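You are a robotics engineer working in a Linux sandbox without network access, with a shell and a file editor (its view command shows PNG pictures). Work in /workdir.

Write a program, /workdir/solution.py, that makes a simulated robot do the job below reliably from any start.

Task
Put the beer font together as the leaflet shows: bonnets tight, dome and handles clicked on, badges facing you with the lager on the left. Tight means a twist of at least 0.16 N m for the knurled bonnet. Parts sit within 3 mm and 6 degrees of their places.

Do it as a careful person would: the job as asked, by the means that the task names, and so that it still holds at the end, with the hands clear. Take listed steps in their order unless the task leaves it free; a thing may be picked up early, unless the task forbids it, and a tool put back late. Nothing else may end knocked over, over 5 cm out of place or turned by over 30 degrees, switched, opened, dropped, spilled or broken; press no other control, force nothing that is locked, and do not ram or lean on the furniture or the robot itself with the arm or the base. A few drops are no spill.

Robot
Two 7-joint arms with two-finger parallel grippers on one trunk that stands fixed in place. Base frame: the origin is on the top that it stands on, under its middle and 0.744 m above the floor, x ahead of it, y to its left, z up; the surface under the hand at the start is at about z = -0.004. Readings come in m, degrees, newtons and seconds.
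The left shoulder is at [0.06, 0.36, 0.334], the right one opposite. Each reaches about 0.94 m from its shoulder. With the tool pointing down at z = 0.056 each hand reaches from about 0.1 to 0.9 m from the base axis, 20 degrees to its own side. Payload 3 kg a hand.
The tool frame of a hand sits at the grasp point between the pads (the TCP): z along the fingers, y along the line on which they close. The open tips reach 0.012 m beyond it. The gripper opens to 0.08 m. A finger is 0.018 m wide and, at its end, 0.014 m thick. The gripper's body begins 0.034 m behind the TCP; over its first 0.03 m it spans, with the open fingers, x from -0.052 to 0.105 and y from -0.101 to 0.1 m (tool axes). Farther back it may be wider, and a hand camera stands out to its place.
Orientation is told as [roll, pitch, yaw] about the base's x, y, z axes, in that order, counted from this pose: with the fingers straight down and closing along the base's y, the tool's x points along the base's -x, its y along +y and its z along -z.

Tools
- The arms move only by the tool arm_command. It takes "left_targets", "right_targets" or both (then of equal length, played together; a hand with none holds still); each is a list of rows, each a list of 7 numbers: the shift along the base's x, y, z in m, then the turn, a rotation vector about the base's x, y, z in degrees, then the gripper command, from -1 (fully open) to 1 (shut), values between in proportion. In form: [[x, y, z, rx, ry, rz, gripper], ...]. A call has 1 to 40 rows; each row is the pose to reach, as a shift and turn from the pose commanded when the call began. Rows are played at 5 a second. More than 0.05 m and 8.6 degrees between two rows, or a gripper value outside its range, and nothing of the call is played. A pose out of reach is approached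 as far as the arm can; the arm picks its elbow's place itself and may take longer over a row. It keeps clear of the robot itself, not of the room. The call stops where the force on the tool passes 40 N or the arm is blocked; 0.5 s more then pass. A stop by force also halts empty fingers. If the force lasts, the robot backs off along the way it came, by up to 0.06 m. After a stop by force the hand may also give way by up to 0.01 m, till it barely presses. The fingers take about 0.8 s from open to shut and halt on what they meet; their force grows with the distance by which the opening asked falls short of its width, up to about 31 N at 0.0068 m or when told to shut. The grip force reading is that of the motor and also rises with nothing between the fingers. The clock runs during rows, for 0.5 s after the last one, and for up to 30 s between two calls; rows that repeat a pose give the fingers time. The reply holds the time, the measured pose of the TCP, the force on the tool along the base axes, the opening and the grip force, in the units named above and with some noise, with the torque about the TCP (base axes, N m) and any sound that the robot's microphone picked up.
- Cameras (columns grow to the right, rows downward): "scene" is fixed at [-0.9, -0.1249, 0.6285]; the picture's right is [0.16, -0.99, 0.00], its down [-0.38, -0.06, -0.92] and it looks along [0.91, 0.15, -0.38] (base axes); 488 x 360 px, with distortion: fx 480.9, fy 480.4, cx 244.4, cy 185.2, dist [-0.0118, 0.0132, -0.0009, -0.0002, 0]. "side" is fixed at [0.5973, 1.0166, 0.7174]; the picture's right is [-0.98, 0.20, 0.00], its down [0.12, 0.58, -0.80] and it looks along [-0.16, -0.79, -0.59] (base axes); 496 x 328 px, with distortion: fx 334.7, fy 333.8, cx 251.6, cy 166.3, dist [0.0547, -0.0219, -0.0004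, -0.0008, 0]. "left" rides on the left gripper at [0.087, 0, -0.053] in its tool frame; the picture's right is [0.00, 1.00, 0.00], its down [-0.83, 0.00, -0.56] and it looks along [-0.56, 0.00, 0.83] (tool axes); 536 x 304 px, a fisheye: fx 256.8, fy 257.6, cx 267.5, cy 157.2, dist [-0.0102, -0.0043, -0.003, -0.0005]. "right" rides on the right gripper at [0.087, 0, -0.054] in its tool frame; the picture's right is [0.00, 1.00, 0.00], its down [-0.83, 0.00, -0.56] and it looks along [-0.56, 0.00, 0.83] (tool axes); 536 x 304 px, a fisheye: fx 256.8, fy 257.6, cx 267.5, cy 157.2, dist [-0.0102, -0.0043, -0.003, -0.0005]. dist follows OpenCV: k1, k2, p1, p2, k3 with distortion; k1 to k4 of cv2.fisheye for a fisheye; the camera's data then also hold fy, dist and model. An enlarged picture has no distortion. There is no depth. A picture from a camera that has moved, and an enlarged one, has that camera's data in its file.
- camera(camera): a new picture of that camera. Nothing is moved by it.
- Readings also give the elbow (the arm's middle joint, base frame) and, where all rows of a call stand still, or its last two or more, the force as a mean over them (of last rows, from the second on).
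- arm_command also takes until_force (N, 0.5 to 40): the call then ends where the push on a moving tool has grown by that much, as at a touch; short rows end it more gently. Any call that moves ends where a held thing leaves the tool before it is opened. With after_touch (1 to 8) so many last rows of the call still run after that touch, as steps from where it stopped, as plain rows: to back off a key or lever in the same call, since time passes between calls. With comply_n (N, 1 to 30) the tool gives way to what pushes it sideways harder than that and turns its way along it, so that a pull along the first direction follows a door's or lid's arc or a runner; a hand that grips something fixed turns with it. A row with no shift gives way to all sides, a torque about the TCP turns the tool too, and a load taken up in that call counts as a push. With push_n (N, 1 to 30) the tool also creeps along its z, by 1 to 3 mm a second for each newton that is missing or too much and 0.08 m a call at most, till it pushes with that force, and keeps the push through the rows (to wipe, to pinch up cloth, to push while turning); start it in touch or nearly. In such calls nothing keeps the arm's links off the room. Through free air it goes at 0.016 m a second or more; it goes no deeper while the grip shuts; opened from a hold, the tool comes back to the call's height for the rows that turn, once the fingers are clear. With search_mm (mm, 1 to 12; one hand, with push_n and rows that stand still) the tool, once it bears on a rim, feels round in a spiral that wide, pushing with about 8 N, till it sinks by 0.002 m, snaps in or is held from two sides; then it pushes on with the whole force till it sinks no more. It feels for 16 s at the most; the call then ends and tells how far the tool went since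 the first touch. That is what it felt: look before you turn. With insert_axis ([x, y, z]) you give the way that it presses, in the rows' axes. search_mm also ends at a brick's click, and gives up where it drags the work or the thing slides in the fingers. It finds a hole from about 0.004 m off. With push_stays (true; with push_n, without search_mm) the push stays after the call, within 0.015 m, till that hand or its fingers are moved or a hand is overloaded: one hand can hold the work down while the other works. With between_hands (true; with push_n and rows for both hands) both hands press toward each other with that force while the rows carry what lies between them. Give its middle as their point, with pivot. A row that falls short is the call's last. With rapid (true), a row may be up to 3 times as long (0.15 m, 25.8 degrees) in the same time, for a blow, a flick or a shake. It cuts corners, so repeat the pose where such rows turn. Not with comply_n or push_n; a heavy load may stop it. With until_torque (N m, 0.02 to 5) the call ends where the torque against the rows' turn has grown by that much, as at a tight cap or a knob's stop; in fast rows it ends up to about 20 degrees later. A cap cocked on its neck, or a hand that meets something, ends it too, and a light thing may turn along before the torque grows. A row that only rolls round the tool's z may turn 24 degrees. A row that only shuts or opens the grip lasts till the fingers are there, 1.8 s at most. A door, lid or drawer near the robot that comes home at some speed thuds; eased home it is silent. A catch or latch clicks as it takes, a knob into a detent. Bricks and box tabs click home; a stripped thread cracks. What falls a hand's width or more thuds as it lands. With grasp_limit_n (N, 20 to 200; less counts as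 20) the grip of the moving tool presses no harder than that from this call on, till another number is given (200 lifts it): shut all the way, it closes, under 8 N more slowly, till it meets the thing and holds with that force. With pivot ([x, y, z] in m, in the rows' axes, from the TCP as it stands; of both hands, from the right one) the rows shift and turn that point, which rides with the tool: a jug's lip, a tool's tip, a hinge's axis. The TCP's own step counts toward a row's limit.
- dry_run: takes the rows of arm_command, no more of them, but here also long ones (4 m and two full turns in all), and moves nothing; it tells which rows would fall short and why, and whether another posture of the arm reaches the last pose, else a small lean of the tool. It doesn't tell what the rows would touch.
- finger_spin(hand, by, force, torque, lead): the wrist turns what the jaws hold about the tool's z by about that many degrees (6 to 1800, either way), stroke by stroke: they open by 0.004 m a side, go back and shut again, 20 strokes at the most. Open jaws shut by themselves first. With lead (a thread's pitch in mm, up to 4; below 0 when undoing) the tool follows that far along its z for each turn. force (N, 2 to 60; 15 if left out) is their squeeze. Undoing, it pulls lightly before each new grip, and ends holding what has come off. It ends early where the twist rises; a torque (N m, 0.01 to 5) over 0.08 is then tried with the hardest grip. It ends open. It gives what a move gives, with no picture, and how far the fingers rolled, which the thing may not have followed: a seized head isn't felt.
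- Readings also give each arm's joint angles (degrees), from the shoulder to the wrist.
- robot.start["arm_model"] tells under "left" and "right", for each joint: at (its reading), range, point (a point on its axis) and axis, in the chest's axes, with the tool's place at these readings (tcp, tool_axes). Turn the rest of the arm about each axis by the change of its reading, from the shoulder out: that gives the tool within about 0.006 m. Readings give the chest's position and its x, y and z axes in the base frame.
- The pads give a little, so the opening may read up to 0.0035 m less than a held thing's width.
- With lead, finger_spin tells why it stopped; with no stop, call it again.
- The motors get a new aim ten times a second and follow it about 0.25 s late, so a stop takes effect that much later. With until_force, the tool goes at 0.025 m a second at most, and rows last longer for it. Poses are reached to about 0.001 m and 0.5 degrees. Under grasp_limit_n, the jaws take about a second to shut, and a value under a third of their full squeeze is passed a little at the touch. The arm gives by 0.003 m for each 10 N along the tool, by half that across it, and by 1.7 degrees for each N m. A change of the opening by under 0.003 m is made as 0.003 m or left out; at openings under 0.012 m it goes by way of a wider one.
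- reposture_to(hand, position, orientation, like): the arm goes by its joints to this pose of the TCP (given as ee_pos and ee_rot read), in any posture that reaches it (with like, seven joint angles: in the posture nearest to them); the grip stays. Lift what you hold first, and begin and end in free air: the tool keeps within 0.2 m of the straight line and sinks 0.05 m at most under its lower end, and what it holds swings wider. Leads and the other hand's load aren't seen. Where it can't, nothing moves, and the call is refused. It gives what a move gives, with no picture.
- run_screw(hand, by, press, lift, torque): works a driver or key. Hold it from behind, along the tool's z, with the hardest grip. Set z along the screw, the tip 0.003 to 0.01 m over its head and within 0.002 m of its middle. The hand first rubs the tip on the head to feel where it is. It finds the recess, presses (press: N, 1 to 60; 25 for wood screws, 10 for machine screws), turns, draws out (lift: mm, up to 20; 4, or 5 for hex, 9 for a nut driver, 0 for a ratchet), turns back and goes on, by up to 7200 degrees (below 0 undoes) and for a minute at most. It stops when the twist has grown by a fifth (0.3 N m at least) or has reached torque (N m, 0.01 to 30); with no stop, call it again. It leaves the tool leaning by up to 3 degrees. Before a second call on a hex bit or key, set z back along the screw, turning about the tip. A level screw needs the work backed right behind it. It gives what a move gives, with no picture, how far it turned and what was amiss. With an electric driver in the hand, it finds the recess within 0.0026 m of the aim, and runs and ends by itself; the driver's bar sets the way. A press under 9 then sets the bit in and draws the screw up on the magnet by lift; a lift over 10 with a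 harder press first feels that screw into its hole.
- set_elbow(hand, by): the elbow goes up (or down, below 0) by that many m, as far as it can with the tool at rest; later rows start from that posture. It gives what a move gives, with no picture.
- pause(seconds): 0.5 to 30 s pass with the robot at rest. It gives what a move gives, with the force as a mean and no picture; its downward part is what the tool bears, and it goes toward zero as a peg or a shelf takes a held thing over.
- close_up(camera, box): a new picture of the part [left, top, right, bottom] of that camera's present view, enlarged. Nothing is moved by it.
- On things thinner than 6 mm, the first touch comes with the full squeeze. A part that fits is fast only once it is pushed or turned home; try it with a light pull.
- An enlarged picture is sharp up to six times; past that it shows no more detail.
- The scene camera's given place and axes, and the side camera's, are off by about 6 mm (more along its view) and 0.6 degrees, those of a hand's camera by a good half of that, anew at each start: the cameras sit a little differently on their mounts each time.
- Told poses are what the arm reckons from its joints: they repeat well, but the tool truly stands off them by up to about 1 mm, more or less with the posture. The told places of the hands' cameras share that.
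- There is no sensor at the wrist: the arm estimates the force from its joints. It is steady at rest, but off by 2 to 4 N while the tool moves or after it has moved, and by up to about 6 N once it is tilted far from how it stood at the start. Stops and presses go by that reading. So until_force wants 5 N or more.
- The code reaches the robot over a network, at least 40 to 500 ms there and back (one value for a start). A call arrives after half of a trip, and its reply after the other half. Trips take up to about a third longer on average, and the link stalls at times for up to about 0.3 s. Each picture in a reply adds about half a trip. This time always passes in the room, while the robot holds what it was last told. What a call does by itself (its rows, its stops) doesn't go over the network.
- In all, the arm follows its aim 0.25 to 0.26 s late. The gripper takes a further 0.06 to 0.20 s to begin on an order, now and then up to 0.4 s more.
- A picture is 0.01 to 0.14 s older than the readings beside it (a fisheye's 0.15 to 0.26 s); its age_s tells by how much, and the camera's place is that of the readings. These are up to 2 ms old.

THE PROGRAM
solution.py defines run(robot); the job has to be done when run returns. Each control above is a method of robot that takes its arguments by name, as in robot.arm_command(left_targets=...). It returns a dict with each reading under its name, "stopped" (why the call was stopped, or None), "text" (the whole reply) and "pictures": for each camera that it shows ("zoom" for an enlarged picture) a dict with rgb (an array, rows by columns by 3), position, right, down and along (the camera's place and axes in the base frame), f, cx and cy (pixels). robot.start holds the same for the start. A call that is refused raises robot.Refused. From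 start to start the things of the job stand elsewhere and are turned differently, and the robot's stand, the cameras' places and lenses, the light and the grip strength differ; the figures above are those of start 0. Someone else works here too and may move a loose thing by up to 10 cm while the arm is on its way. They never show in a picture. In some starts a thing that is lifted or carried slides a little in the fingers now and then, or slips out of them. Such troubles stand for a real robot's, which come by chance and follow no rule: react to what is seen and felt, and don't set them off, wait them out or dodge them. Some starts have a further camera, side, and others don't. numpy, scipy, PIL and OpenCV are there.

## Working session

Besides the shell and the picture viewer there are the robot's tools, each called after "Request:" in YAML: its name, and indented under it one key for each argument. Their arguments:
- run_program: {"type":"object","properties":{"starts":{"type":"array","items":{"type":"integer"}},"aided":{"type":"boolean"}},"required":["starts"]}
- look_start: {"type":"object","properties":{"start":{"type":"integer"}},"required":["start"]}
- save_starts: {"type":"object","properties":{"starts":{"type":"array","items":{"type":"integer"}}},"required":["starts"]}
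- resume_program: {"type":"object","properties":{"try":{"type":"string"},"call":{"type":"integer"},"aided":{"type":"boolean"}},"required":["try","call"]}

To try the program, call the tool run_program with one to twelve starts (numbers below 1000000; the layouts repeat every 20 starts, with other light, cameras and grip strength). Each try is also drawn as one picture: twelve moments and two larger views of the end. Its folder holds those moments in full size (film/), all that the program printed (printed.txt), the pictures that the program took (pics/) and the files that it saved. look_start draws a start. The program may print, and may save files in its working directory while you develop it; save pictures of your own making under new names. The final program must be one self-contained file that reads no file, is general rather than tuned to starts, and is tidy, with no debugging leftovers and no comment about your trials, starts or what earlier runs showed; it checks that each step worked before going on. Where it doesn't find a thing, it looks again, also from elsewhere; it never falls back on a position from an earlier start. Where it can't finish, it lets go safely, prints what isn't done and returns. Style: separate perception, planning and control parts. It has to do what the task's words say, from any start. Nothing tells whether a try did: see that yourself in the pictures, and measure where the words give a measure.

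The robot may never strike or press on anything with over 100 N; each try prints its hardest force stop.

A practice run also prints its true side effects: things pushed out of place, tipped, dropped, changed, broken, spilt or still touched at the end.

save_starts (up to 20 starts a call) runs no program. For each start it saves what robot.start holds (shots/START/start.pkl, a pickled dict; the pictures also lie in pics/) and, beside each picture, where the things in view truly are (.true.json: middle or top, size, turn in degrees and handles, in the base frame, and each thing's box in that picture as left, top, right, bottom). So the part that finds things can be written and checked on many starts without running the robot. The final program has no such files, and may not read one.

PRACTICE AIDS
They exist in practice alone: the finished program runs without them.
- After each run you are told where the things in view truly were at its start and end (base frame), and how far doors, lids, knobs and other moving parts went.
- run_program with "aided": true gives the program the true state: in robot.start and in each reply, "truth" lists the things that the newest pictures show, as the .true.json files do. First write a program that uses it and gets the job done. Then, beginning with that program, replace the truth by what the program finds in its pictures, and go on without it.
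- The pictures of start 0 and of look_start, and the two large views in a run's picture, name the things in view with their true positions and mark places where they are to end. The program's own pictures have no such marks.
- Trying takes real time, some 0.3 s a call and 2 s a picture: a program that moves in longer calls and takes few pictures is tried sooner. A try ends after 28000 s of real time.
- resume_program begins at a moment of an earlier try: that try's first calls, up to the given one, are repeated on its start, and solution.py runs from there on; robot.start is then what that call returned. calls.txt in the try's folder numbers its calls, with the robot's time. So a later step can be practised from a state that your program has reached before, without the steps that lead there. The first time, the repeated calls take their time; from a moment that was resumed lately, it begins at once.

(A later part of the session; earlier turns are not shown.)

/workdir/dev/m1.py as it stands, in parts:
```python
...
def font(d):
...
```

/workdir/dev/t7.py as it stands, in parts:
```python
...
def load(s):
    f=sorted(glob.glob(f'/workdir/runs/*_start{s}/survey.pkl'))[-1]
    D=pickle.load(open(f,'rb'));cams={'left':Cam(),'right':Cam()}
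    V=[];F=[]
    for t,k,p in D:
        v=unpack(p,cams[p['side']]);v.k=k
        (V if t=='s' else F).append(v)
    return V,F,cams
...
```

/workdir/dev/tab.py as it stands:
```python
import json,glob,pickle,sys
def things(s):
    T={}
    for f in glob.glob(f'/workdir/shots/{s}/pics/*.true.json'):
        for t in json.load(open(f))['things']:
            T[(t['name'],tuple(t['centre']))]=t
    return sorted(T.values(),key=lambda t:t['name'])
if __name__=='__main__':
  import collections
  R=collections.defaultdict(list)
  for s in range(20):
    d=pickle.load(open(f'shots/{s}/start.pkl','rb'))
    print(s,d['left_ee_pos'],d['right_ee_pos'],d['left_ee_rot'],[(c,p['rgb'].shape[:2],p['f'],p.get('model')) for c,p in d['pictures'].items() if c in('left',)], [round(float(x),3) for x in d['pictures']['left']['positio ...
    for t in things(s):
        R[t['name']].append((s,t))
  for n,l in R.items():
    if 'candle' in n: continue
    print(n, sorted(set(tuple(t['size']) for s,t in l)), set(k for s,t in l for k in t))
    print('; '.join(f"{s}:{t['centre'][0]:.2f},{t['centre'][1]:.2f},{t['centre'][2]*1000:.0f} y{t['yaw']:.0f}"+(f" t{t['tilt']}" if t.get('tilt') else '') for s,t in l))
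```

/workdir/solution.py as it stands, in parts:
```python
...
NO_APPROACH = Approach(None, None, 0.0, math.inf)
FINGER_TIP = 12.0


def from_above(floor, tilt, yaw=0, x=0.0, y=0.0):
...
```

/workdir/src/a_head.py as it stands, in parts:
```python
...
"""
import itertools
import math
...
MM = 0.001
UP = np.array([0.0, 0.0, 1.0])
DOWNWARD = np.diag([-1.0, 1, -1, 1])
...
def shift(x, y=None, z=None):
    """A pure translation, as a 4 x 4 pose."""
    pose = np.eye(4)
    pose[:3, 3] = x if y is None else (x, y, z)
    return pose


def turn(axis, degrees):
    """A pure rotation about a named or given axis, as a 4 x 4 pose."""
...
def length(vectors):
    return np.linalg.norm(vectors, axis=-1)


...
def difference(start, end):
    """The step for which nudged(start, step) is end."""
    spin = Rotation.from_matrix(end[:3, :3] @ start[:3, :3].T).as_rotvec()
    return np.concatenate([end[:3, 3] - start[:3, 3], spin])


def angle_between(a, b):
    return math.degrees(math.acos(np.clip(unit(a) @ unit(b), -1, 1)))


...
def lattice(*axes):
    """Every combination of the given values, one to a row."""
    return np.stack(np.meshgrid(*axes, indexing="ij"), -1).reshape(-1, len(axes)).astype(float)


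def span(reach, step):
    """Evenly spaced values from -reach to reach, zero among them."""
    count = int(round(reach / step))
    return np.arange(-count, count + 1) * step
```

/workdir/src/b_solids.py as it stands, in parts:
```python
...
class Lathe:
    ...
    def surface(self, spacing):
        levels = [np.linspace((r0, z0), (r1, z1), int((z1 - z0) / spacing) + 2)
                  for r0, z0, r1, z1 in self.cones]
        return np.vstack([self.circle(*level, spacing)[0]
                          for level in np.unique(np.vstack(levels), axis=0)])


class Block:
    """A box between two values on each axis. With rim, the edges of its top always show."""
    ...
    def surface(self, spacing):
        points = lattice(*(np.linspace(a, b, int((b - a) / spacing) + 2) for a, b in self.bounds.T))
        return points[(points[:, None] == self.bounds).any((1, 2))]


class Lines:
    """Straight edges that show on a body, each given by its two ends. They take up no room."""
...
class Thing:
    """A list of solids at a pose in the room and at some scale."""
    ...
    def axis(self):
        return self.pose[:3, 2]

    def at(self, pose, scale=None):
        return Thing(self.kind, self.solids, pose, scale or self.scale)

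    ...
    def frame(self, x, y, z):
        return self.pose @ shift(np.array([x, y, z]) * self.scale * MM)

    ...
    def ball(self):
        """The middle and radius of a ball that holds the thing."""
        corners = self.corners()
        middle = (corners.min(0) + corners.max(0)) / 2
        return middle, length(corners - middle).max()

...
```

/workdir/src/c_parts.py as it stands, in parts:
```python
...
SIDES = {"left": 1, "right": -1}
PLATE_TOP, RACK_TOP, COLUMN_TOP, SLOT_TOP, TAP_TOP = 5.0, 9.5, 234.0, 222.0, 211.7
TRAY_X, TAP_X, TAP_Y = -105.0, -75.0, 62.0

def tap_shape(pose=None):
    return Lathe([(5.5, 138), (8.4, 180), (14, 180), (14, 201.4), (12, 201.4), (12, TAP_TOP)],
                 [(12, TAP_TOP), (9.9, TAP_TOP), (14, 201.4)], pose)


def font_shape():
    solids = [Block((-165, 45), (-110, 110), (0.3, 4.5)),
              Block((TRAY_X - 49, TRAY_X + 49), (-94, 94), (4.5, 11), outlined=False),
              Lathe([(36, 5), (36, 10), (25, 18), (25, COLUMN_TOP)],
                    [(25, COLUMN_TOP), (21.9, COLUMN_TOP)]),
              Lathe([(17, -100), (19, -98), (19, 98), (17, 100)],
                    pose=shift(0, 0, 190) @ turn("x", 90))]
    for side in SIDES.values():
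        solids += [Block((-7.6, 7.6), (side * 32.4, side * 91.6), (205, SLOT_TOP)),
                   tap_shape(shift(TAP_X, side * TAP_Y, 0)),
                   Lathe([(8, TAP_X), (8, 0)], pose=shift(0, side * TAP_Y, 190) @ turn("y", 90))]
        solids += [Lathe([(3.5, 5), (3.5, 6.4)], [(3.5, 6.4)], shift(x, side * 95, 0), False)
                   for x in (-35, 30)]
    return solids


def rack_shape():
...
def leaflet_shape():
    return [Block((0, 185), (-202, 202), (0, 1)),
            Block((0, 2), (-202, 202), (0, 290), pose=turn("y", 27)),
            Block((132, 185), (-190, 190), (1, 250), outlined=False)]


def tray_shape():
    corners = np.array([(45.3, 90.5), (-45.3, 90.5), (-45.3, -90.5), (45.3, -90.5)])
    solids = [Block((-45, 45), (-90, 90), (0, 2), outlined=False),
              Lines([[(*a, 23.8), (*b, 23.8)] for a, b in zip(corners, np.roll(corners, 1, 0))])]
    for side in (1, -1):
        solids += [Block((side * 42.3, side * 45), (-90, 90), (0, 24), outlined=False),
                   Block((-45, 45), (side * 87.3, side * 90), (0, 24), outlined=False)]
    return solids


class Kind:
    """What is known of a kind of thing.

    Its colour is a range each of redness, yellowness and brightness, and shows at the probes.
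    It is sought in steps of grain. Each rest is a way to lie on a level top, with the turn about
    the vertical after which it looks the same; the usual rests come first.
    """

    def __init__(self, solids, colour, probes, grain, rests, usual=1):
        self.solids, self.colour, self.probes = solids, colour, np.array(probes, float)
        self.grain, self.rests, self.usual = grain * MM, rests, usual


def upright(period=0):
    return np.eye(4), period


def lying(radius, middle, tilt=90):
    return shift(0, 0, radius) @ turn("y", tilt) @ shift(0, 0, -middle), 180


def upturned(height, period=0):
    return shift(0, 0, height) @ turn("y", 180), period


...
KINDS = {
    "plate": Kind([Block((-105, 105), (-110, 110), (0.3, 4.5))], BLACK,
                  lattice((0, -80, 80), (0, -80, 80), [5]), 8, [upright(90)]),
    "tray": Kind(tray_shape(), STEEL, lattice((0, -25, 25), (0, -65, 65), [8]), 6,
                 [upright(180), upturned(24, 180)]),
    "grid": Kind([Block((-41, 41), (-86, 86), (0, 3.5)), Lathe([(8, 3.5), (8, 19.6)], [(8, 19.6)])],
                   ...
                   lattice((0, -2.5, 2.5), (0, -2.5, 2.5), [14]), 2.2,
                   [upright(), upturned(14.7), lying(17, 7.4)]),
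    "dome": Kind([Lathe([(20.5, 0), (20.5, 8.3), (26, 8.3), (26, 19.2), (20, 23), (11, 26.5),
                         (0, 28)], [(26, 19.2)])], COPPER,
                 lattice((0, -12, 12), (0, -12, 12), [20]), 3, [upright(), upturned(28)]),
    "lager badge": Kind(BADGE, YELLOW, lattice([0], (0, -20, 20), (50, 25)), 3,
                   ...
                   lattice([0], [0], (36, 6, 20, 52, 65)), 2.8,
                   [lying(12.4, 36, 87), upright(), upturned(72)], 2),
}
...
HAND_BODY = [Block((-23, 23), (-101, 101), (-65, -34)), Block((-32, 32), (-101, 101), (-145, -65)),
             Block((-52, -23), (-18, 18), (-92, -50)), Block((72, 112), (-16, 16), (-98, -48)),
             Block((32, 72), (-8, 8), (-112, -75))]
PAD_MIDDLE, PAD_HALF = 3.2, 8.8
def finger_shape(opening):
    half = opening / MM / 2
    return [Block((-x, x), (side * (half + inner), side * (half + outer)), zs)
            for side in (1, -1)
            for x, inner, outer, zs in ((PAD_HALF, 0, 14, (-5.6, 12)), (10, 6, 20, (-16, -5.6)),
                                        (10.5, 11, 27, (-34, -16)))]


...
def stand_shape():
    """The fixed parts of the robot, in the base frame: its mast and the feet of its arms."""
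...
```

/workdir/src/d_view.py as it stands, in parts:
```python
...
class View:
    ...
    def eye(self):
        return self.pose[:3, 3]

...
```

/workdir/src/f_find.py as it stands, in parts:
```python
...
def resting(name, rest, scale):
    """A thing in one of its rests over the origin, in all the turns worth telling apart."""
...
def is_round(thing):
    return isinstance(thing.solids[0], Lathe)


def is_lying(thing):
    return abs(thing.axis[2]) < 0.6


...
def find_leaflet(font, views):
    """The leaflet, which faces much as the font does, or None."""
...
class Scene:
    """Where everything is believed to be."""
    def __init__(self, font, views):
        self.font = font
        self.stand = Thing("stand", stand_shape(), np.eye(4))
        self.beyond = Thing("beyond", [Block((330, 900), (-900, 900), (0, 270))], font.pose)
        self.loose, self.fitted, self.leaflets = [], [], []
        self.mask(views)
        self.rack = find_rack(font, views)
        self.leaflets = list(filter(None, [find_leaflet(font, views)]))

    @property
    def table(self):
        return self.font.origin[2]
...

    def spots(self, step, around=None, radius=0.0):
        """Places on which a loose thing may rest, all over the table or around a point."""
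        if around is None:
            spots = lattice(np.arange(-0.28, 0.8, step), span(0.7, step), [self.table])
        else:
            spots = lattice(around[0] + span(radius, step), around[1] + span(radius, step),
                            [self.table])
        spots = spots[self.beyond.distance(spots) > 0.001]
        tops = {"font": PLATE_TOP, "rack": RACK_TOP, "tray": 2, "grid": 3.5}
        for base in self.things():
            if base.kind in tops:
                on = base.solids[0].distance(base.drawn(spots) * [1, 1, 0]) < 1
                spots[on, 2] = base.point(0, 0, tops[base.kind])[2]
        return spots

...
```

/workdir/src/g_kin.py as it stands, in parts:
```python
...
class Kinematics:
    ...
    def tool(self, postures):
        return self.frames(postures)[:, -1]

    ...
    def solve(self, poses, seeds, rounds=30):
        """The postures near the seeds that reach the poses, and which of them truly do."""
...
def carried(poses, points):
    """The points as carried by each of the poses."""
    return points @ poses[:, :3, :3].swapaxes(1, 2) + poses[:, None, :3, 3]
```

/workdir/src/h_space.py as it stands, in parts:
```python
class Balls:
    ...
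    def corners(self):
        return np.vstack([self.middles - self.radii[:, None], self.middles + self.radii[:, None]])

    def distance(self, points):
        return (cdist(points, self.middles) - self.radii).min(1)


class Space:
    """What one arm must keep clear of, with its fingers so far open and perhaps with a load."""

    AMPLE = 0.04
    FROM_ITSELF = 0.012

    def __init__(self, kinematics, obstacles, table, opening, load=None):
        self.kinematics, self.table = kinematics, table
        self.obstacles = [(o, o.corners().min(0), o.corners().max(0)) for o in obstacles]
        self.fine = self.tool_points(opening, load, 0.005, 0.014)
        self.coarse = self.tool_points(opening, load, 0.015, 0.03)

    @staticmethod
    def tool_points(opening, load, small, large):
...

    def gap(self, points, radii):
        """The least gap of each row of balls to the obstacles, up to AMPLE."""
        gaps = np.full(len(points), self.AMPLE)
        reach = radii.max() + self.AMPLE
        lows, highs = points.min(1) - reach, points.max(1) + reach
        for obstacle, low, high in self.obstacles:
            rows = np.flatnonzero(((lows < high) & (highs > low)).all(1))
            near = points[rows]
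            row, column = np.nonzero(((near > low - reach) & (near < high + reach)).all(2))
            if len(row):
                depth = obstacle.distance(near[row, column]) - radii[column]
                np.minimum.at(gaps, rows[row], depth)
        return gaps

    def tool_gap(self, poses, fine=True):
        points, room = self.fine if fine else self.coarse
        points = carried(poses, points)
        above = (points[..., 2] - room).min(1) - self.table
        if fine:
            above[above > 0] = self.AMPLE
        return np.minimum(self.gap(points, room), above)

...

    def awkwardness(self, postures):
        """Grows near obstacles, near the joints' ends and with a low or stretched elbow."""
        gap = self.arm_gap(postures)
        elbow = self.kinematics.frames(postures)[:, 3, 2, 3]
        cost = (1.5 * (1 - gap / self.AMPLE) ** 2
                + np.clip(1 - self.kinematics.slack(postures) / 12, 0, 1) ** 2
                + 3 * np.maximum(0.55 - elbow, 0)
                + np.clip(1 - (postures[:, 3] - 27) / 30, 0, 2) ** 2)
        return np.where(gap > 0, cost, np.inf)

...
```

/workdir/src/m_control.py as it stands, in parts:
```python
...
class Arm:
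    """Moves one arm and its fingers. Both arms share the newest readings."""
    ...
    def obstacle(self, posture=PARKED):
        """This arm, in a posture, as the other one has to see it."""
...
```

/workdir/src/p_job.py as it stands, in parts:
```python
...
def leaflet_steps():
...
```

View /workdir/v/a.png

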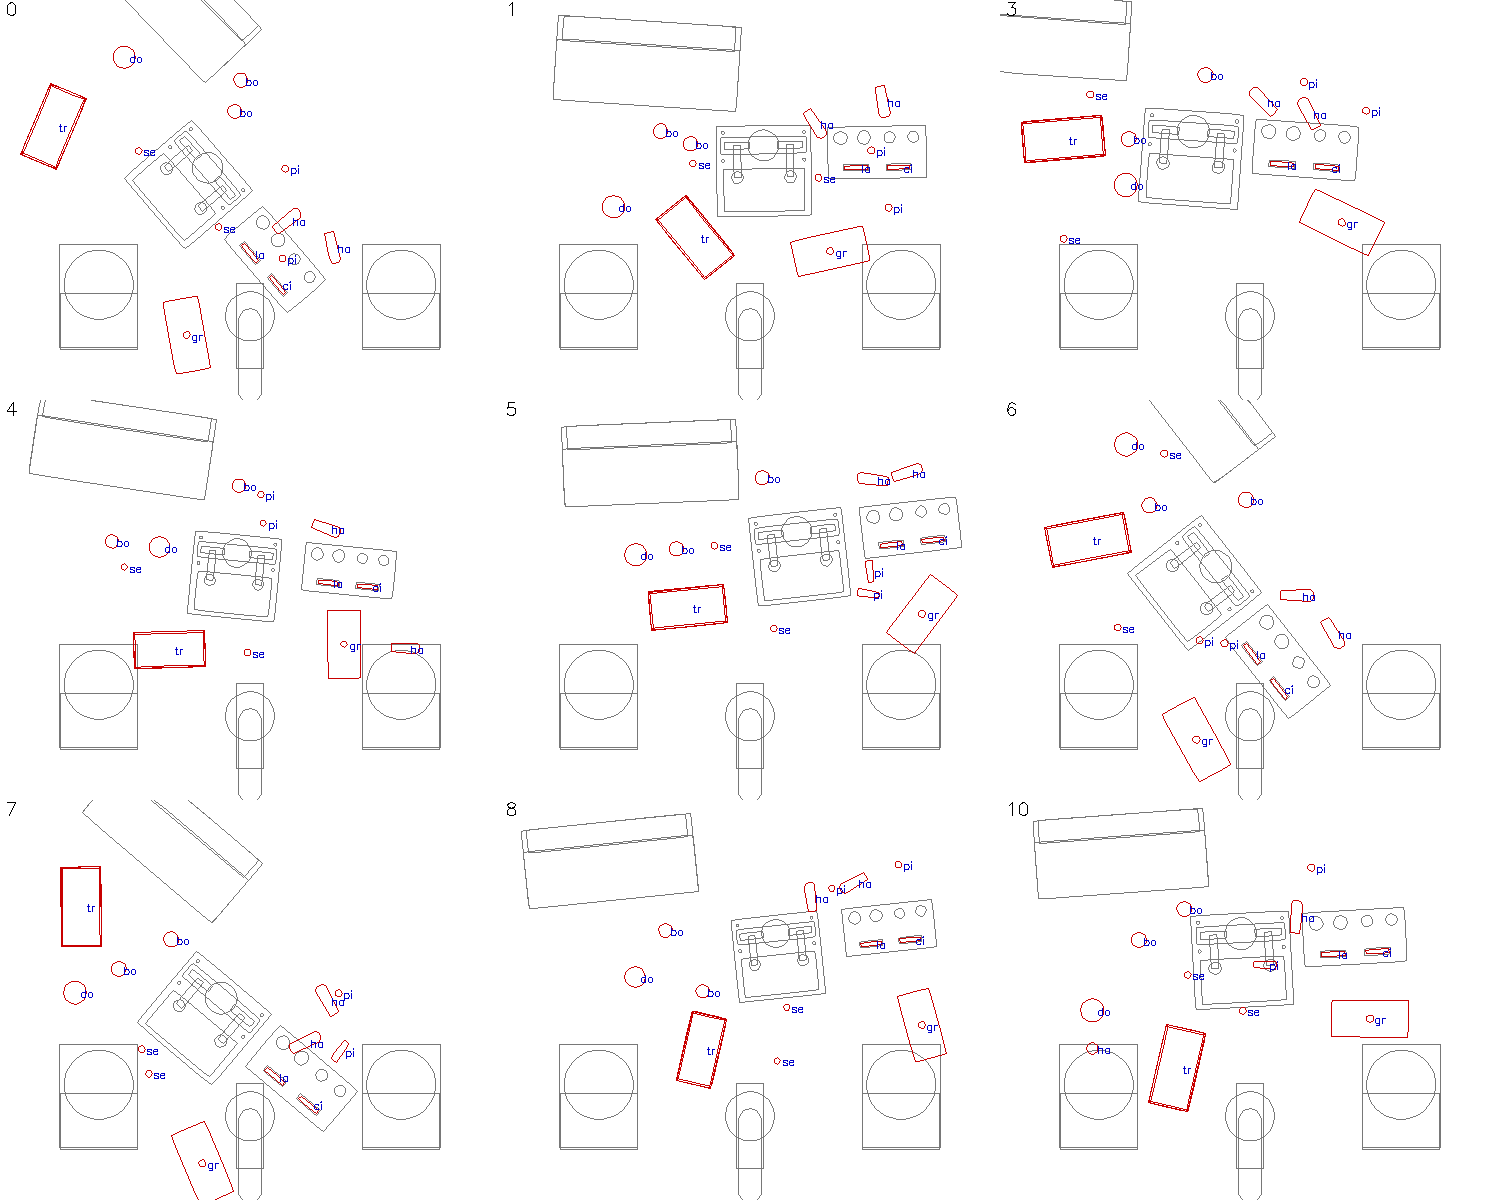

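```bash
cd /workdir && cp -r src /tmp/src_v1 && python3 - <<'E'
import re
p='src/c_parts.py';s=open(p).read()
s=s.replace("= 5.0, 9.5, 234.0","= 6.2, 9.5, 234.0")
s=s.replace("""              Block((TRAY_X - 49, TRAY_X + 49), (-94, 94), (4.5, 11), outlined=False),
""","""              Block((-162, 42), (-107, 107), (4.5, PLATE_TOP), outlined=False),
              *walls(49, 94, 3, 11, shift(TRAY_X, 0, 0)),
""")
s=s.replace('''def tap_shape(''','''def walls(x, y, thickness, height, pose=None):
    """Four walls whose outer faces lie so far from their middle."""
    return [Block(xs, ys, (1, height), pose=pose, outlined=False) for side in (1, -1)
            for xs, ys in (((side * (x - thickness), side * x), (-y, y)),
                           ((-x, x), (side * (y - thickness), side * y)))]


def tap_shape(''')
a=s.index("    solids = [Block((-45, 45), (-90, 90), (0, 2)");b=s.index("class Kind")
s=s[:a]+'''    return [Block((-45, 45), (-90, 90), (0, 2), outlined=False), *walls(45, 90, 2.7, 24),
            Lines([[(*a, 23.8), (*b, 23.8)] for a, b in zip(corners, np.roll(corners, 1, 0))])]


'''+s[b:]
open(p,'w').write(s)

p='src/h_space.py';s=open(p).read()
a=s.index("    def __init__(self, kinematics, obstacles");b=s.index("    def gap(")
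s=s[:a]+'''    def __init__(self, kinematics, obstacles, table, opening, load=None):
        self.kinematics, self.table = kinematics, table
        self.obstacles = [(o, o.corners().min(0), o.corners().max(0)) for o in obstacles]
        self.hand = np.vstack([finger_points(opening, 0.015), body_points(0.03),
                               *([load.surface(0.03)] if load else [])])

'''+s[b:]
s=s.replace('''class Space:''','''def finger_points(opening, spacing):
    return Thing("fingers", finger_shape(opening), np.eye(4)).surface(spacing)


def body_points(spacing):
    return Thing("hand", HAND_BODY, np.eye(4)).surface(spacing)


class Space:''')
s=s.replace('''    def gap(self, points, radii):
        """The least gap of each row of balls to the obstacles, up to AMPLE."""
        gaps = np.full(len(points), self.AMPLE)
''','''    def gap(self, points, radii=0.0, table=True):
        """The least gap of each row of balls to the obstacles and the table, up to AMPLE."""
        radii = np.broadcast_to(radii, points.shape[1])
        gaps = np.minimum((points[..., 2] - radii).min(1) - self.table, self.AMPLE)
        if not table:
            gaps[gaps > 0.001] = self.AMPLE
''')
a=s.index("    def tool_gap(");b=s.index("    def awkwardness(")
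s=s[:a]+'''    def tool_gap(self, poses):
        return self.gap(carried(poses, self.hand))

    def tightness(self, ways, points, least, weight, table=True):
        """Grows as points of the tool come near obstacles on each way; inf under the least gap."""
        gaps = np.full(len(ways), self.AMPLE)
        for poses in ways.swapaxes(0, 1):
            rows = np.flatnonzero(gaps > least)
            gaps[rows] = np.minimum(gaps[rows], self.gap(carried(poses[rows], points), 0, table))
        return np.where(gaps > least, weight / np.maximum(gaps, least) - weight / self.AMPLE, np.inf)

    def arm_gap(self, postures):
        kinematics = self.kinematics
        frames = kinematics.frames(postures)
        balls, radii, link = kinematics.balls(frames), kinematics.radii, kinematics.ball_link
        gaps = self.gap(balls[:, link >= 2], radii[link >= 2] + 0.004)
        outer = np.concatenate([balls[:, link >= 4], carried(frames[:, -1], self.hand)], 1)
        room = np.concatenate([radii[link >= 4], np.zeros(len(self.hand))]) + self.FROM_ITSELF
        for index in np.flatnonzero(link < 2):
            apart = length(outer - balls[:, index, None]) - room - radii[index]
            gaps = np.minimum(gaps, apart.min(1))
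        return gaps

    def whole_gap(self, postures):
        return np.minimum(self.arm_gap(postures), self.tool_gap(self.kinematics.tool(postures)))

    def reach(self, ways, wild=0):
        """The best first posture for each way of tool poses, and its cost (inf if there is none).

        Postures are sought from the usual ones and from so many wild guesses.
        """
        kinematics = self.kinematics
        best, costs = np.zeros((len(ways), 7)), np.full(len(ways), np.inf)
        if not len(ways):
            return best, costs
        random = np.random.default_rng(0)
        batches = [[kinematics.seeds(ways[:, 0], lean) for lean in leans]
                   for leans in ((0,), (35, -35, 75, -75), random.uniform(-140, 140, wild))]
        batches[2] = [seeds + random.normal(0, (15, 40, 15, 15, 70, 30, 70), seeds.shape)
                      for seeds in batches[2]]
        for batch, good_enough in zip(filter(len, batches), (0, 0.3, 1.5)):
            rows = np.flatnonzero(costs > good_enough)
            postures, found = self.follow(np.tile(ways[rows], (len(batch), 1, 1, 1)),
                                          np.vstack([seeds[rows] for seeds in batch]))
            for row, posture, cost in zip(np.tile(rows, len(batch)), postures, found):
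                if cost < costs[row]:
                    best[row], costs[row] = posture, cost
        return best, costs

    def follow(self, ways, seeds):
        """For each way, the first posture near its seed and the worst awkwardness from there on."""
        postures, costs = np.array([seeds] * ways.shape[1]), np.zeros(len(ways))
        for index, poses in enumerate(ways.swapaxes(0, 1)):
            rows = np.flatnonzero(np.isfinite(costs))
            before = postures[max(index - 1, 0), rows]
            found, good = self.kinematics.solve(poses[rows], before, 10 if index else 30)
            if index:
                good &= np.abs(found - before).max(1) < 28
            postures[index, rows], costs[rows[~good]] = found, np.inf
            if good.any():
                costs[rows[good]] = np.maximum(costs[rows[good]], self.awkwardness(found[good]))
        return postures[0], costs

'''+s[b:]
open(p,'w').write(s)
E
cat > src/i_plan.py <<'E'
class Place(NamedTuple):
    """A pose for a part, the height from which it is lowered, and the side that it comes from."""
    pose: np.ndarray
    height: float = 0.03
    away: np.ndarray = 0.04 * UP


class Step(NamedTuple):
    """One step of the leaflet: a part, its seat on the font, and the height where it enters."""
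    title: str
    kind: str
    seat: tuple
    mouth: float

    def place(self, font):
        depth = (self.mouth - self.seat[2]) * font.scale * MM
        if self.kind in ("tray", "grid"):
            return Place(font.frame(*self.seat), depth + 0.02, font.pose[:3, :3] @ (-0.04, 0, 0.03))
        return Place(font.frame(*self.seat), depth + 0.03)


class Hold(NamedTuple):
    """The tool's pose on a part, the part's width there, and how much this is to be avoided.

    With a skew, the tool comes askew by that much, and its pads turn the part as they close.
    """
    grip: np.ndarray
    width: float
    cost: float = 0.0
    skew: np.ndarray = np.eye(4)


class Approach(NamedTuple):
    """Tool poses that lead to a grasp or a place, the posture for the first, and the opening."""
    poses: np.ndarray = None
    posture: np.ndarray = None
    opening: float = 0.0
    cost: float = math.inf


class Plan(NamedTuple):
    """How to take a part. With a stopover, it is to be set down there, not on its seat."""
    part: Thing
    arm: "Arm"
    hold: Hold
    approach: Approach
    stopover: Place = None


FINGER_TIP = 12.0
MAKESHIFT = 5.0  # holds that cost this much will do to move a part, but not to fit it


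def from_above(floor, tilt, yaw=0, x=0.0, y=0.0, depth=7.0):
    """A grip on an upright part, with the finger tips reaching down to floor (mm)."""
    angle = math.radians(tilt)
    height = floor + (FINGER_TIP - depth) * math.cos(angle) + PAD_HALF * abs(math.sin(angle))
    return (shift(x * MM, y * MM, height * MM) @ turn("z", yaw) @ turn("y", tilt) @ DOWNWARD
            @ shift(0, 0, -depth * MM))


def from_aside(height, bite, tilt):
    """A grip on a lying part, with the finger tips reaching bite (mm) past its axis."""
    angle = math.radians(tilt)
    back = max(PAD_HALF * (abs(math.sin(angle)) + abs(math.cos(angle))) - bite, 0)
    return (shift(math.copysign(back, tilt) * MM, 0, height * MM) @ turn("y", tilt) @ DOWNWARD
            @ shift(0, 0, -PAD_MIDDLE * MM))


def either_way(*values):
    return sorted({sign * value for value in values for sign in (1, -1)})


def tray_holds(size):
    for tilt, way, along in lattice((0, 15, -15, 30, 45), (90, -90), either_way(0, 20, 40)):
        yield Hold(from_above(9.5 * size, tilt, way, 43.7 * size, along), 2.7,
                   abs(tilt) / 30 + (along / 20) ** 2)


def grid_holds():
    for tilt, yaw in lattice((0, 10, -10, 18, -18, 28, 40, 50), range(0, 180, 15)):
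        yield Hold(from_above(5.5, tilt, yaw), 16, abs(tilt) / 25)


def badge_holds(size):
    tilts = (0, 15, -15, 30, -30, 45, 60)
    for tilt, yaw, along in lattice(tilts, (90, -90), either_way(0, 13)):
        yield Hold(from_above(58 * size - 20, tilt, yaw, 0, along), 8,
                   abs(tilt) / 50 + abs(along) / 20)
    for tilt, yaw in lattice(tilts, (0, 180)):
        yield Hold(from_above(58 * size - 13, tilt, yaw), 52, 1 + abs(tilt) / 50)


def rod_holds(size, top, reach, middle, bite, width):
    """Holds on a piston or a handle, which may stand or lie."""
    for tilt in (0, 15, -15, 30, -30, 45):
        yield Hold(from_above(top * size - reach, tilt), width, abs(tilt) / 25)
    for tilt, along in lattice(either_way(45, 60, 75, 90, 105), either_way(0, 0.15)):
        yield Hold(from_aside((middle + along * top) * size, bite * size, tilt), width,
                   2 + abs(abs(tilt) - 75) / 100 + 4 * abs(along))
    for tilt, skew, along in lattice(either_way(50, 70, 90, 110, 130), either_way(0, 20, 40),
                                     (0.3, 0.5, 0.75)):
        height, angle = along * top * size, math.radians(abs(skew))
        yield Hold(from_aside(height, 4.5, tilt),
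                   (width + 3 + 2 * PAD_HALF * math.sin(angle)) / math.cos(angle),
                   MAKESHIFT + abs(abs(tilt) - 90) / 60 + 2 * angle + abs(along - 0.5),
                   shift(0, 0, height * MM) @ turn("x", skew) @ shift(0, 0, -height * MM))


def ring_holds(size, floor, width):
    """Holds on a seal, a bonnet or the dome."""
    for tilt in (0, 10, -10, 20, -20, 30):
        yield Hold(from_above(floor * size, tilt), width, abs(tilt) / 8)
    for tilt in (-30, 40, 50, 60):
        yield Hold(from_above(floor * size - 2, tilt, depth=PAD_MIDDLE), width,
                   MAKESHIFT + abs(tilt) / 50)


def holds(part):
    """The ways to hold a part, but for those that its symmetry adds. The best come first."""
    size = part.scale
    drawn = {"tray": tray_holds(size), "grid": grid_holds(),
             "lager badge": badge_holds(size), "cider badge": badge_holds(size),
             "piston": rod_holds(size, 50, 15, 38, 4.8, 12),
             "handle": rod_holds(size, 72, 24, 44, 8, 24),
             "seal": ring_holds(size, 3.5, 15.4), "bonnet": ring_holds(size, 5, 34),
             "dome": ring_holds(size, 9.5, 52)}[part.kind]
    return sorted((hold._replace(width=hold.width * size * MM) for hold in drawn),
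                  key=lambda hold: hold.cost)


def tool_poses(part, hold):
    """The tool's poses for a hold, one for each turn that leaves the part as it is."""
    step = 10 if is_round(part) else 360 if part.kind.endswith("badge") else 180
    turns = np.array([turn("z", yaw) for yaw in range(0, 360, step)])
    return part.pose @ turns @ hold.skew @ hold.grip


def way_to_grasp(grasp, room=1.0):
    """Two places to look from, the grasp, and the way out. With less room, it is shorter."""
    lifted = shift(0, 0, 0.02 + 0.015 * room) @ grasp
    return np.array([grasp @ shift(0, 0, -0.036 - 0.05 * room), grasp @ shift(0, 0, -0.036),
                     grasp, lifted, lifted @ shift(0, 0, -0.04 * room)])


def way_to_place(seated, place, room=1.0):
    """Two places to look from, the seat, and the way out. With less room, it is shorter."""
    above, clear = shift(0, 0, place.height) @ seated, seated @ shift(0, 0, -0.035)
    away = shift(place.away * room)
    return np.array([away @ above, above, seated, clear, away @ clear])


class Planner:
    """Chooses arms, holds and ways that keep clear of the scene."""

    SPARE_OPENINGS = ((0.014, 0), (0.008, 0.5), (0.004, 1.5))
    ROOMS = ((1.0, 0), (0.2, 1.2))

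    def __init__(self, scene, arms):
        self.scene, self.arms = scene, arms
        self.failures = []

    def space(self, arm, opening=None, load=None, without=None):
        others = [other.obstacle() for other in self.arms if other is not arm]
        return Space(arm.kinematics, self.scene.things(without) + others, self.scene.table,
                     opening or arm.width, load)

    def shun(self, arm, approach):
        """Makes approaches like one that has failed less welcome."""
        self.failures.append((arm, approach.poses[2]))

    def misgivings(self, arm, tools):
        return sum(2.5 * (length(tools[:, :3, 3] - pose[:3, 3]) < 0.03)
                   * np.exp(-((tools - pose)[:, :3, :3] ** 2).sum((1, 2)) / 0.3)
                   for failed, pose in self.failures if failed is arm)

    def approaches(self, arm, part, grips, way, wild, without=None):
        """For each hold on a part, the easiest approach that follows the way."""
        best = [Approach()] * len(grips)
        if not grips:
            return best
        tools = np.array([tool_poses(part, hold) for hold in grips])
        widths = np.array([hold.width for hold in grips])
        space = self.space(arm, without=without)
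        owners, turns = np.nonzero((tools[..., 2, 2] < 0.3) & (np.abs(tools[..., 2, 1]) < 0.55))
        tools = tools[owners, turns]
        free = space.gap(carried(tools, body_points(0.03))) > 0.003
        tools, owners = tools[free], owners[free]
        for room, dislike in self.ROOMS:
            rows = np.flatnonzero([best[owner].cost > dislike + 1.5 for owner in owners])
            ways = np.reshape([way(tool, room=room) for tool in tools[rows]], (-1, 5, 4, 4))
            openings, costs = self.ease_of_hand(arm, space, ways, widths[owners[rows]], part)
            rows, ways, openings, costs = (values[np.isfinite(costs)]
                                           for values in (rows, ways, openings, costs))
            postures, strain = space.reach(ways, wild)
            for owner, *approach in zip(owners[rows], ways, postures, openings,
                                        costs + strain + dislike):
                best[owner] = min(best[owner], Approach(*approach), key=lambda one: one.cost)
        return best

    def ease_of_hand(self, arm, space, ways, widths, part):
        """For each way: the best opening, and a cost for little room and for a blocked view."""
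        openings, costs = np.zeros(len(ways)), np.full(len(ways), np.inf)
        for width, (spare, dislike) in itertools.product(set(widths), self.SPARE_OPENINGS):
            rows = np.flatnonzero((widths == width) & (costs > dislike))
            found = dislike + space.tightness(ways[rows][:, (2, 1, 3)],
                                              finger_points(width + spare, 0.005), 0.0008, 0.002,
                                              table=False)
            openings[rows[found < costs[rows]]] = width + spare
            costs[rows] = np.minimum(costs[rows], found)
        rows = np.isfinite(costs)
        eyes = (ways[rows, 1] @ arm.camera.mount)[:, :3, 3]
        sight = np.linspace(eyes, part.ball()[0], 24, axis=1)[:, :-5]
        costs[rows] += (space.tightness(ways[rows], body_points(0.014), 0.004, 0.01)
                        + 1.5 * (space.gap(sight, table=False) < 0.002)
                        + self.misgivings(arm, ways[rows, 2]))
        return openings, costs

    def to_grasp(self, arm, part, grips, wild=0):
        return self.approaches(arm, part, grips, way_to_grasp, wild, part)

    def to_place(self, arm, part, grips, place, wild=0):
        return self.approaches(arm, part.at(place.pose), grips,
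                               functools.partial(way_to_place, place=place), wild, part)

    def to_fit(self, parts, place, wild):
        """The cost and plan of the easiest way to take one of the parts straight to a place."""
        lowest, plan = math.inf, None
        every = [hold for hold in holds(parts[0]) if hold.cost < MAKESHIFT]
        for first, last in ((0, 1), (1, 6), (6, 36), (36, None)):
            for arm, part in itertools.product(self.arms, parts):
                grips = [hold for hold in every[first:last] if hold.cost + 0.3 < lowest]
                pairs = [(hold, grasp) for hold, grasp
                         in zip(grips, self.to_grasp(arm, part, grips, wild))
                         if hold.cost + grasp.cost < lowest]
                seats = self.to_place(arm, part, [hold for hold, _ in pairs], place, wild)
                for (hold, grasp), seat in zip(pairs, seats):
                    cost = hold.cost + grasp.cost + seat.cost + 0.4 * arm.parked
                    if cost < lowest:
                        lowest, plan = cost, Plan(part, arm, hold, grasp)
        return lowest, plan

    def free_spots(self, part, seat):
        """The part as it might rest on the open table, the roomiest and nearest first."""
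        scene, found = self.scene, []
        obstacles = [*scene.things(part), part.at(seat.pose)]
        spots = scene.within(lattice(np.arange(0.1, 0.66, 0.03), span(0.54, 0.03), [scene.table]))
        rest = KINDS[part.kind].rests[int(is_lying(part)) if is_round(part) else 0]
        turns = resting(part.kind, (rest[0], 0), part.scale)[0]
        for yaw in range(0, 360 if is_lying(part) else rest[1] or 1, 30):
            thing = turns.at(turn("z", yaw) @ turns.pose)
            points = (spots[:, None] + thing.surface(0.03)).reshape(-1, 3)
            room = np.min([other.distance(points).reshape(len(spots), -1).min(1)
                           for other in obstacles], 0)
            costs = 0.02 / np.clip(room, 0.001, 0.08) + length(spots - part.origin)
            found += [(cost, thing.at(shift(spot) @ thing.pose))
                      for spot, cost in zip(spots[room > 0.018], costs[room > 0.018])]
        chosen = []
        for _, thing in sorted(found, key=lambda pair: pair[0]):
            if all(length(difference(thing.pose, other.pose) * ([1] * 3 + [0.1] * 3)) > 0.08
                   for other in chosen):
                chosen.append(thing)
                yield thing

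    def best_holds(self, part, find, limit):
        """For each arm, its few best holds under a limit, each with its cost and approach."""
        grips, best = [hold for hold in holds(part) if hold.cost < limit], {}
        for arm in self.arms:
            found = [(hold.cost + approach.cost, hold, approach)
                     for hold, approach in zip(grips, find(arm, part, grips))
                     if approach.cost < math.inf]
            best[arm] = sorted(found, key=lambda entry: entry[0])[:3]
        return best

    def to_shift(self, part, seat):
        """The cost and plan of the easiest way to set a part down where it can be taken well."""
        takes = self.best_holds(part, functools.partial(self.to_grasp, wild=WILD), math.inf)
        if not any(takes.values()):
            return math.inf, None
        seats = self.best_holds(part, functools.partial(self.to_place, place=seat, wild=WILD),
                                MAKESHIFT)
        lowest, plan, usable = math.inf, None, 0
        for there in itertools.islice(self.free_spots(part, seat), 60):
            onward = min((cost + grasp.cost for arm, entries in seats.items()
                          for (cost, _, _), grasp in zip(entries, self.approaches(
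                              arm, there, [entry[1] for entry in entries], way_to_grasp, 0, part))),
                         default=math.inf)
            for arm, entries in takes.items():
                entries = [entry for entry in entries if entry[0] + onward < lowest]
                grips = [Hold(hold.grip, hold.width) for _, hold, _ in entries]
                for (cost, hold, grasp), down in zip(entries, self.to_place(arm, part, grips,
                                                                            Place(there.pose))):
                    if cost + down.cost + onward < lowest - 0.2:
                        lowest = cost + down.cost + onward
                        plan = Plan(part, arm, hold, grasp, Place(there.pose))
            usable += plan is not None
            if usable > 10:
                break
        return lowest, plan

    def choose(self, parts, step):
        """The plan for the next move toward a step, or None."""
        seat = step.place(self.scene.font)
        cost, plan = self.to_fit(parts, seat, 0)
        if cost > 4:
            cost, plan = self.to_fit(parts, seat, WILD)
        for part in parts:
            if cost > 5.5:
                cost, plan = min((cost, plan), self.to_shift(part, seat), key=lambda pair: pair[0])
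        return plan

    def to_view(self, arm, target, distance, direction=UP):
        """A posture from which the arm's camera sees a point from about that direction."""
        slants = [(0, 0), *lattice((15, 30, 45), range(0, 360, 45))]
        poses, dislikes = [], []
        for (slant, bearing), yaw, pitch in itertools.product(slants, range(0, 360, 30), (0, 25)):
            outward = (turn("z", bearing) @ turn("y", slant))[:3, 2]
            pose = turn("z", yaw) @ turn("y", pitch) @ DOWNWARD
            camera = pose @ arm.camera.mount
            off_axis = angle_between(-outward, camera[:3, :3] @ (0, -0.15, 1))
            if off_axis < 14:
                poses.append(shift(target + distance * outward - camera[:3, 3]) @ pose)
                dislikes.append(angle_between(outward, direction) / 20 + off_axis / 40)
        space, poses = self.space(arm), np.array(poses)
        free = space.tool_gap(poses) > 0.02
        postures, costs = space.reach(poses[free, None])
        costs += np.array(dislikes)[free]
        return postures[costs.argmin()] if np.isfinite(costs).any() else None

    def to_survey(self, arm):
        """Postures from which the arm's camera overlooks its half of the table."""
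        sign, poses = SIDES[arm.side], []
        for x, y, yaw in ((0.38, 0.48, 10), (0.5, 0.22, -15), (0.36, 0.04, -50), (0.17, 0.12, -65)):
            pose = turn("z", yaw * sign) @ turn("y", 25) @ DOWNWARD
            poses.append(shift((x, y * sign, 0.53) - (pose @ arm.camera.mount)[:3, 3]) @ pose)
        postures, costs = self.space(arm).reach(np.array(poses)[:, None])
        return postures[np.isfinite(costs)]


class UnknownScene:
    """Stands in for the scene until it has been seen: nothing on the table is this tall."""

    table = 0.29

    @staticmethod
    def things(without=None):
        return [Thing("stand", stand_shape(), np.eye(4))]


E
python3 - <<'E'
p='/workdir/src/a_head.py';s=open(p).read()
s=s.replace("import itertools","import functools\nimport itertools");open(p,'w').write(s)
p='/workdir/src/i_plan.py';s=open(p).read()
s=s.replace("FINGER_TIP = 12.0\n","FINGER_TIP = 12.0\nWILD = 10  # wild guesses at a posture, where the usual ones don't serve\n");open(p,'w').write(s)
p='/workdir/src/c_parts.py';s=open(p).read()
s=s.replace("[upright(), upturned(14.7), lying(17, 7.4)]","[upright(), lying(17, 7.4), upturned(14.7)]")
s=s.replace("[upright(), upturned(28)]","[upright(), lying(26, 14), upturned(28)]")
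s=s.replace("[lying(12.4, 36, 87), upright(), upturned(72)]","[upright(), lying(12.4, 36, 87), upturned(72)]")
open(p,'w').write(s)
p='/workdir/src/f_find.py';s=open(p).read()
s=s.replace('''    def spots(self''','''    def within(self, spots):
        """Those spots that lie amid things seen to stand on the table, and so on the table."""
        hull = cv2.convexHull(np.float32(self.ground)[:, :2])
        return spots[[cv2.pointPolygonTest(hull, tuple(spot[:2]), True) > 0.02 for spot in spots]]

    def spots(self''')
s=s.replace('''        self.leaflets = list(filter(None, [find_leaflet(font, views)]))
''','''        self.leaflets = list(filter(None, [find_leaflet(font, views)]))
        self.ground = [corner for thing in (font, self.rack, *self.leaflets)
                       for corner in thing.corners()] + [(0.1, 0.4, 0), (0.1, -0.4, 0)]
''')
open(p,'w').write(s)
E
cd dev; cat > t11.py <<'E'
from t7 import *
import time,sys
from tab import things
class Rb:
    def __init__(s,n): s.start=pickle.load(open(f'../shots/{n}/start.pkl','rb'))
def scene(s):
    pose,sc,_=pickle.load(open(f'cal{s}.pkl','rb'));L=pickle.load(open(f'sc{s}.pkl','rb'))
    S=Scene.__new__(Scene);S.font=Thing('font',font_shape(),pose,sc);S.stand=Thing("stand", stand_shape(), np.eye(4))
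    S.beyond=Thing("beyond", [Block((330, 900), (-900, 900), (0, 270))], pose)
    S.rack=Thing('rack',rack_shape(),*L[0][1:]);S.leaflets=[Thing('leaflet',leaflet_shape(),*L[1][1:])]
    S.loose=[Thing(k,KINDS[k].solids,p,c) for k,p,c in L[2:]];S.fitted=[]
    S.loose=[t for t in S.loose if min(length(t.ball()[0]-x['centre']) for x in things(s) if t.kind in x['name'])<.03]
    S.ground=[c for t in (S.font,S.rack,*S.leaflets) for c in t.corners()]+[(0.1,0.4,0),(0.1,-0.4,0)]+[t.origin for t in S.loose]
    return S
def tilt(h): return round(angle_between(h.grip[:3,2],-UP)*np.sign(h.grip[2,0]+1e-9))
def setup(s):
    r=Rb(s);arms=[Arm(r,k,dict(r.start)) for k in SIDES];S=scene(s)
    for a in arms: a.parked=True
    return S,Planner(S,arms)
if __name__=='__main__':
  for s in map(int,sys.argv[1:]):
    S,P=setup(s);out=f'{s}: '
    for st in leaflet_steps():
      for _ in range(3):
        t=time.time();ps=[p for p in S.loose if p.kind==st.kind]
        if not ps: break
        c=P.choose(ps,st);t=time.time()-t
        if c:
            p,a,h,g,so=c;pl=P.to_place(a,p,[Hold(h.grip,h.width)],so or st.place(S.font),WILD)[0]
            if g.cost+pl.cost+h.cost>1.5 or so or t>4: out+=f'{st.kind[:4]} {a.side[0]} t{tilt(h)} {h.cost:.1f}+{g.cost:.1f}+{pl.cost:.1f} {t:.0f}s'+(f' ->{so.pose[:2,3].round(2)}' if so else '')+'; '
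            if so: S.loose.remove(p);S.loose.append(p.at(so.pose));continue
        else: p=ps[0];out+=f'{st.kind} NONE {t:.0f}s; '
        S.loose.remove(p);S.fitted.append(p.at(S.font.frame(*st.seat)));break
    print(out,flush=True)
E
(python3 t11.py 0 1 2 3 4 5 & python3 t11.py 6 7 8 9 10; wait)
```

```text
6: tray r t0 0.0+1.8+2.2 3s; grid l t-10 0.4+1.0+3.3 3s; seal l t0 0.0+2.7+0.9 3s; cide l t-30 1.6+0.5+1.0 0s; hand l t-75 2.0+0.1+0.0 2s; hand l t-90 2.8+0.2+3.1 6s; Traceback (most recent call last):
  File "/workdir/dev/t11.py", line 27, in <module>
    c=P.choose(ps,st);t=time.time()-t
  File "/workdir/src/i_plan.py", line 310, in choose
    cost, plan = min((cost, plan), self.to_shift(part, seat), key=lambda pair: pair[0])
                                   ~~~~~~~~~~~~~^^^^^^^^^^^^
  File "/workdir/src/i_plan.py", line 284, in to_shift
    for there in itertools.islice(self.free_spots(part, seat), 60):
                 ~~~~~~~~~~~~~~~~^^^^^^^^^^^^^^^^^^^^^^^^^^^^^^^^^
  File "/workdir/src/i_plan.py", line 248, in free_spots
    spots = scene.within(lattice(np.arange(0.1, 0.66, 0.03), span(0.54, 0.03), [scene.table]))
  File "/workdir/src/f_find.py", line 178, in within
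    hull = cv2.convexHull(np.float32(self.ground)[:, :2])
cv2.error: OpenCV(4.12.0) /io/opencv/modules/imgproc/src/convhull.cpp:143: error: (-215:Assertion failed) total >= 0 && (depth == CV_32F || depth == CV_32S) in function 'convexHull'

Traceback (most recent call last):
  File "/workdir/dev/t11.py", line 27, in <module>
    c=P.choose(ps,st);t=time.time()-t
  File "/workdir/src/i_plan.py", line 310, in choose
    cost, plan = min((cost, plan), self.to_shift(part, seat), key=lambda pair: pair[0])
                                   ~~~~~~~~~~~~~^^^^^^^^^^^^
  File "/workdir/src/i_plan.py", line 284, in to_shift
    for there in itertools.islice(self.free_spots(part, seat), 60):
                 ~~~~~~~~~~~~~~~~^^^^^^^^^^^^^^^^^^^^^^^^^^^^^^^^^
  File "/workdir/src/i_plan.py", line 248, in free_spots
    spots = scene.within(lattice(np.arange(0.1, 0.66, 0.03), span(0.54, 0.03), [scene.table]))
  File "/workdir/src/f_find.py", line 178, in within
    hull = cv2.convexHull(np.float32(self.ground)[:, :2])
cv2.error: OpenCV(4.12.0) /io/opencv/modules/imgproc/src/convhull.cpp:143: error: (-215:Assertion failed) total >= 0 && (depth == CV_32F || depth == CV_32S) in function 'convexHull'
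```

```bash
cd /workdir && sed -i 's/cv2.convexHull(np.float32(self.ground)\[:, :2\])/cv2.convexHull(np.array(self.ground)[:, :2].astype(np.float32))/' src/f_find.py && cd dev && (python3 t11.py 0 1 2 3 4 5 & python3 t11.py 7 8 9 10; wait)
```

```text
0: tray l t0 0.0+0.0+0.1 7s ->[0.49 0.33]; tray r t0 0.0+1.4+3.4 4s; grid l t10 0.4+1.0+0.0 8s ->[0.43 0.39]; grid l t-18 0.7+0.1+2.8 3s; seal l t-10 1.2+0.8+0.6 4s; seal r t-10 1.2+3.2+0.5 4s; bonn r t-10 1.2+0.7+0.8 1s; cide l t-30 1.6+0.4+1.5 0s; hand l t-75 2.0+0.2+0.0 3s; hand l t90 2.8+0.3+inf 5s; 
1: grid l t-10 0.4+0.3+2.0 3s; seal l t0 0.0+1.6+0.6 2s; seal r t-10 1.2+2.4+0.5 3s; pist l t15 0.6+1.0+0.1 1s; bonn l t0 0.0+1.0+1.0 1s; dome r t-10 1.2+0.4+0.2 1s; hand r t75 2.0+0.1+0.0 3s; handle NONE 13s; 
2: grid l t-10 0.4+1.8+1.4 2s; bonn l t-10 1.2+0.2+1.0 2s; hand r t75 2.0+0.4+0.0 4s; hand r t-60 2.8+0.7+0.3 3s; 
7: tray l t0 0.0+0.0+0.1 7s ->[ 0.43 -0.03]; tray r t0 0.0+0.1+0.1 6s ->[ 0.4  -0.06]; tray r t0 0.0+0.1+0.1 7s ->[ 0.4  -0.06]; grid r t40 1.6+0.4+2.4 4s; seal r t-10 1.2+1.2+0.5 2s; bonn l t10 1.2+0.0+1.2 6s; seal r t-10 1.2+4.0+0.5 19s; piston NONE 19s; bonn l t0 0.0+0.8+1.4 2s; dome l t10 1.2+0.1+0.2 1s; lage l t-15 1.3+1.4+0.6 0s; cide l t15 1.3+0.8+0.5 1s; hand l t90 2.1+0.3+0.5 4s; hand l t-60 2.1+2.0+1.4 30s; 
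8: grid r t40 1.6+1.2+0.4 1s; hand r t-75 2.0+0.2+0.3 3s; hand r t60 2.1+1.1+0.4 3s; 
9: grid l t-18 0.7+0.1+1.4 2s; hand l t75 2.0+0.7+0.0 2s; 
3: tray l t0 0.0+0.2+0.0 7s ->[0.37 0.51]; tray l t0 0.0+0.0+0.0 7s ->[0.37 0.51]; tray l t0 0.0+0.0+0.0 7s ->[0.37 0.51]; grid l t-18 0.7+0.4+0.5 2s; bonn l t-10 1.2+0.8+1.0 4s; seal l t-20 2.5+2.1+0.3 12s ->[0.49 0.51]; bonn l t20 2.5+0.1+0.7 2s; dome l t-10 1.2+0.1+0.2 2s; hand r t75 2.0+0.4+0.2 4s; hand l t-45 2.3+0.5+0.1 1s; 
4: grid l t-18 0.7+0.2+0.7 2s; bonn r t0 0.0+1.8+0.7 2s; hand r t75 2.0+0.7+0.0 4s; 
10: tray r t15 1.5+0.3+0.4 6s ->[0.13 0.12]; grid l t-18 0.7+0.8+0.5 2s; seal r t10 1.2+1.6+0.5 4s; seal l t-10 1.2+1.9+0.5 4s; piston NONE 2s; bonn l t0 0.0+2.1+1.2 1s; dome l t-10 1.2+0.7+0.2 1s; hand r t-45 2.9+2.8+0.0 16s; 
5: tray r t0 0.0+0.0+2.3 1s; grid r t40 1.6+0.8+1.1 2s; pist r t-75 2.0+1.6+0.5 6s; pist l t105 2.3+1.7+0.6 3s; bonn l t0 0.0+3.1+0.9 3s; hand r t75 2.0+0.1+0.0 3s; hand r t-90 2.1+0.2+0.7 2s; 
```

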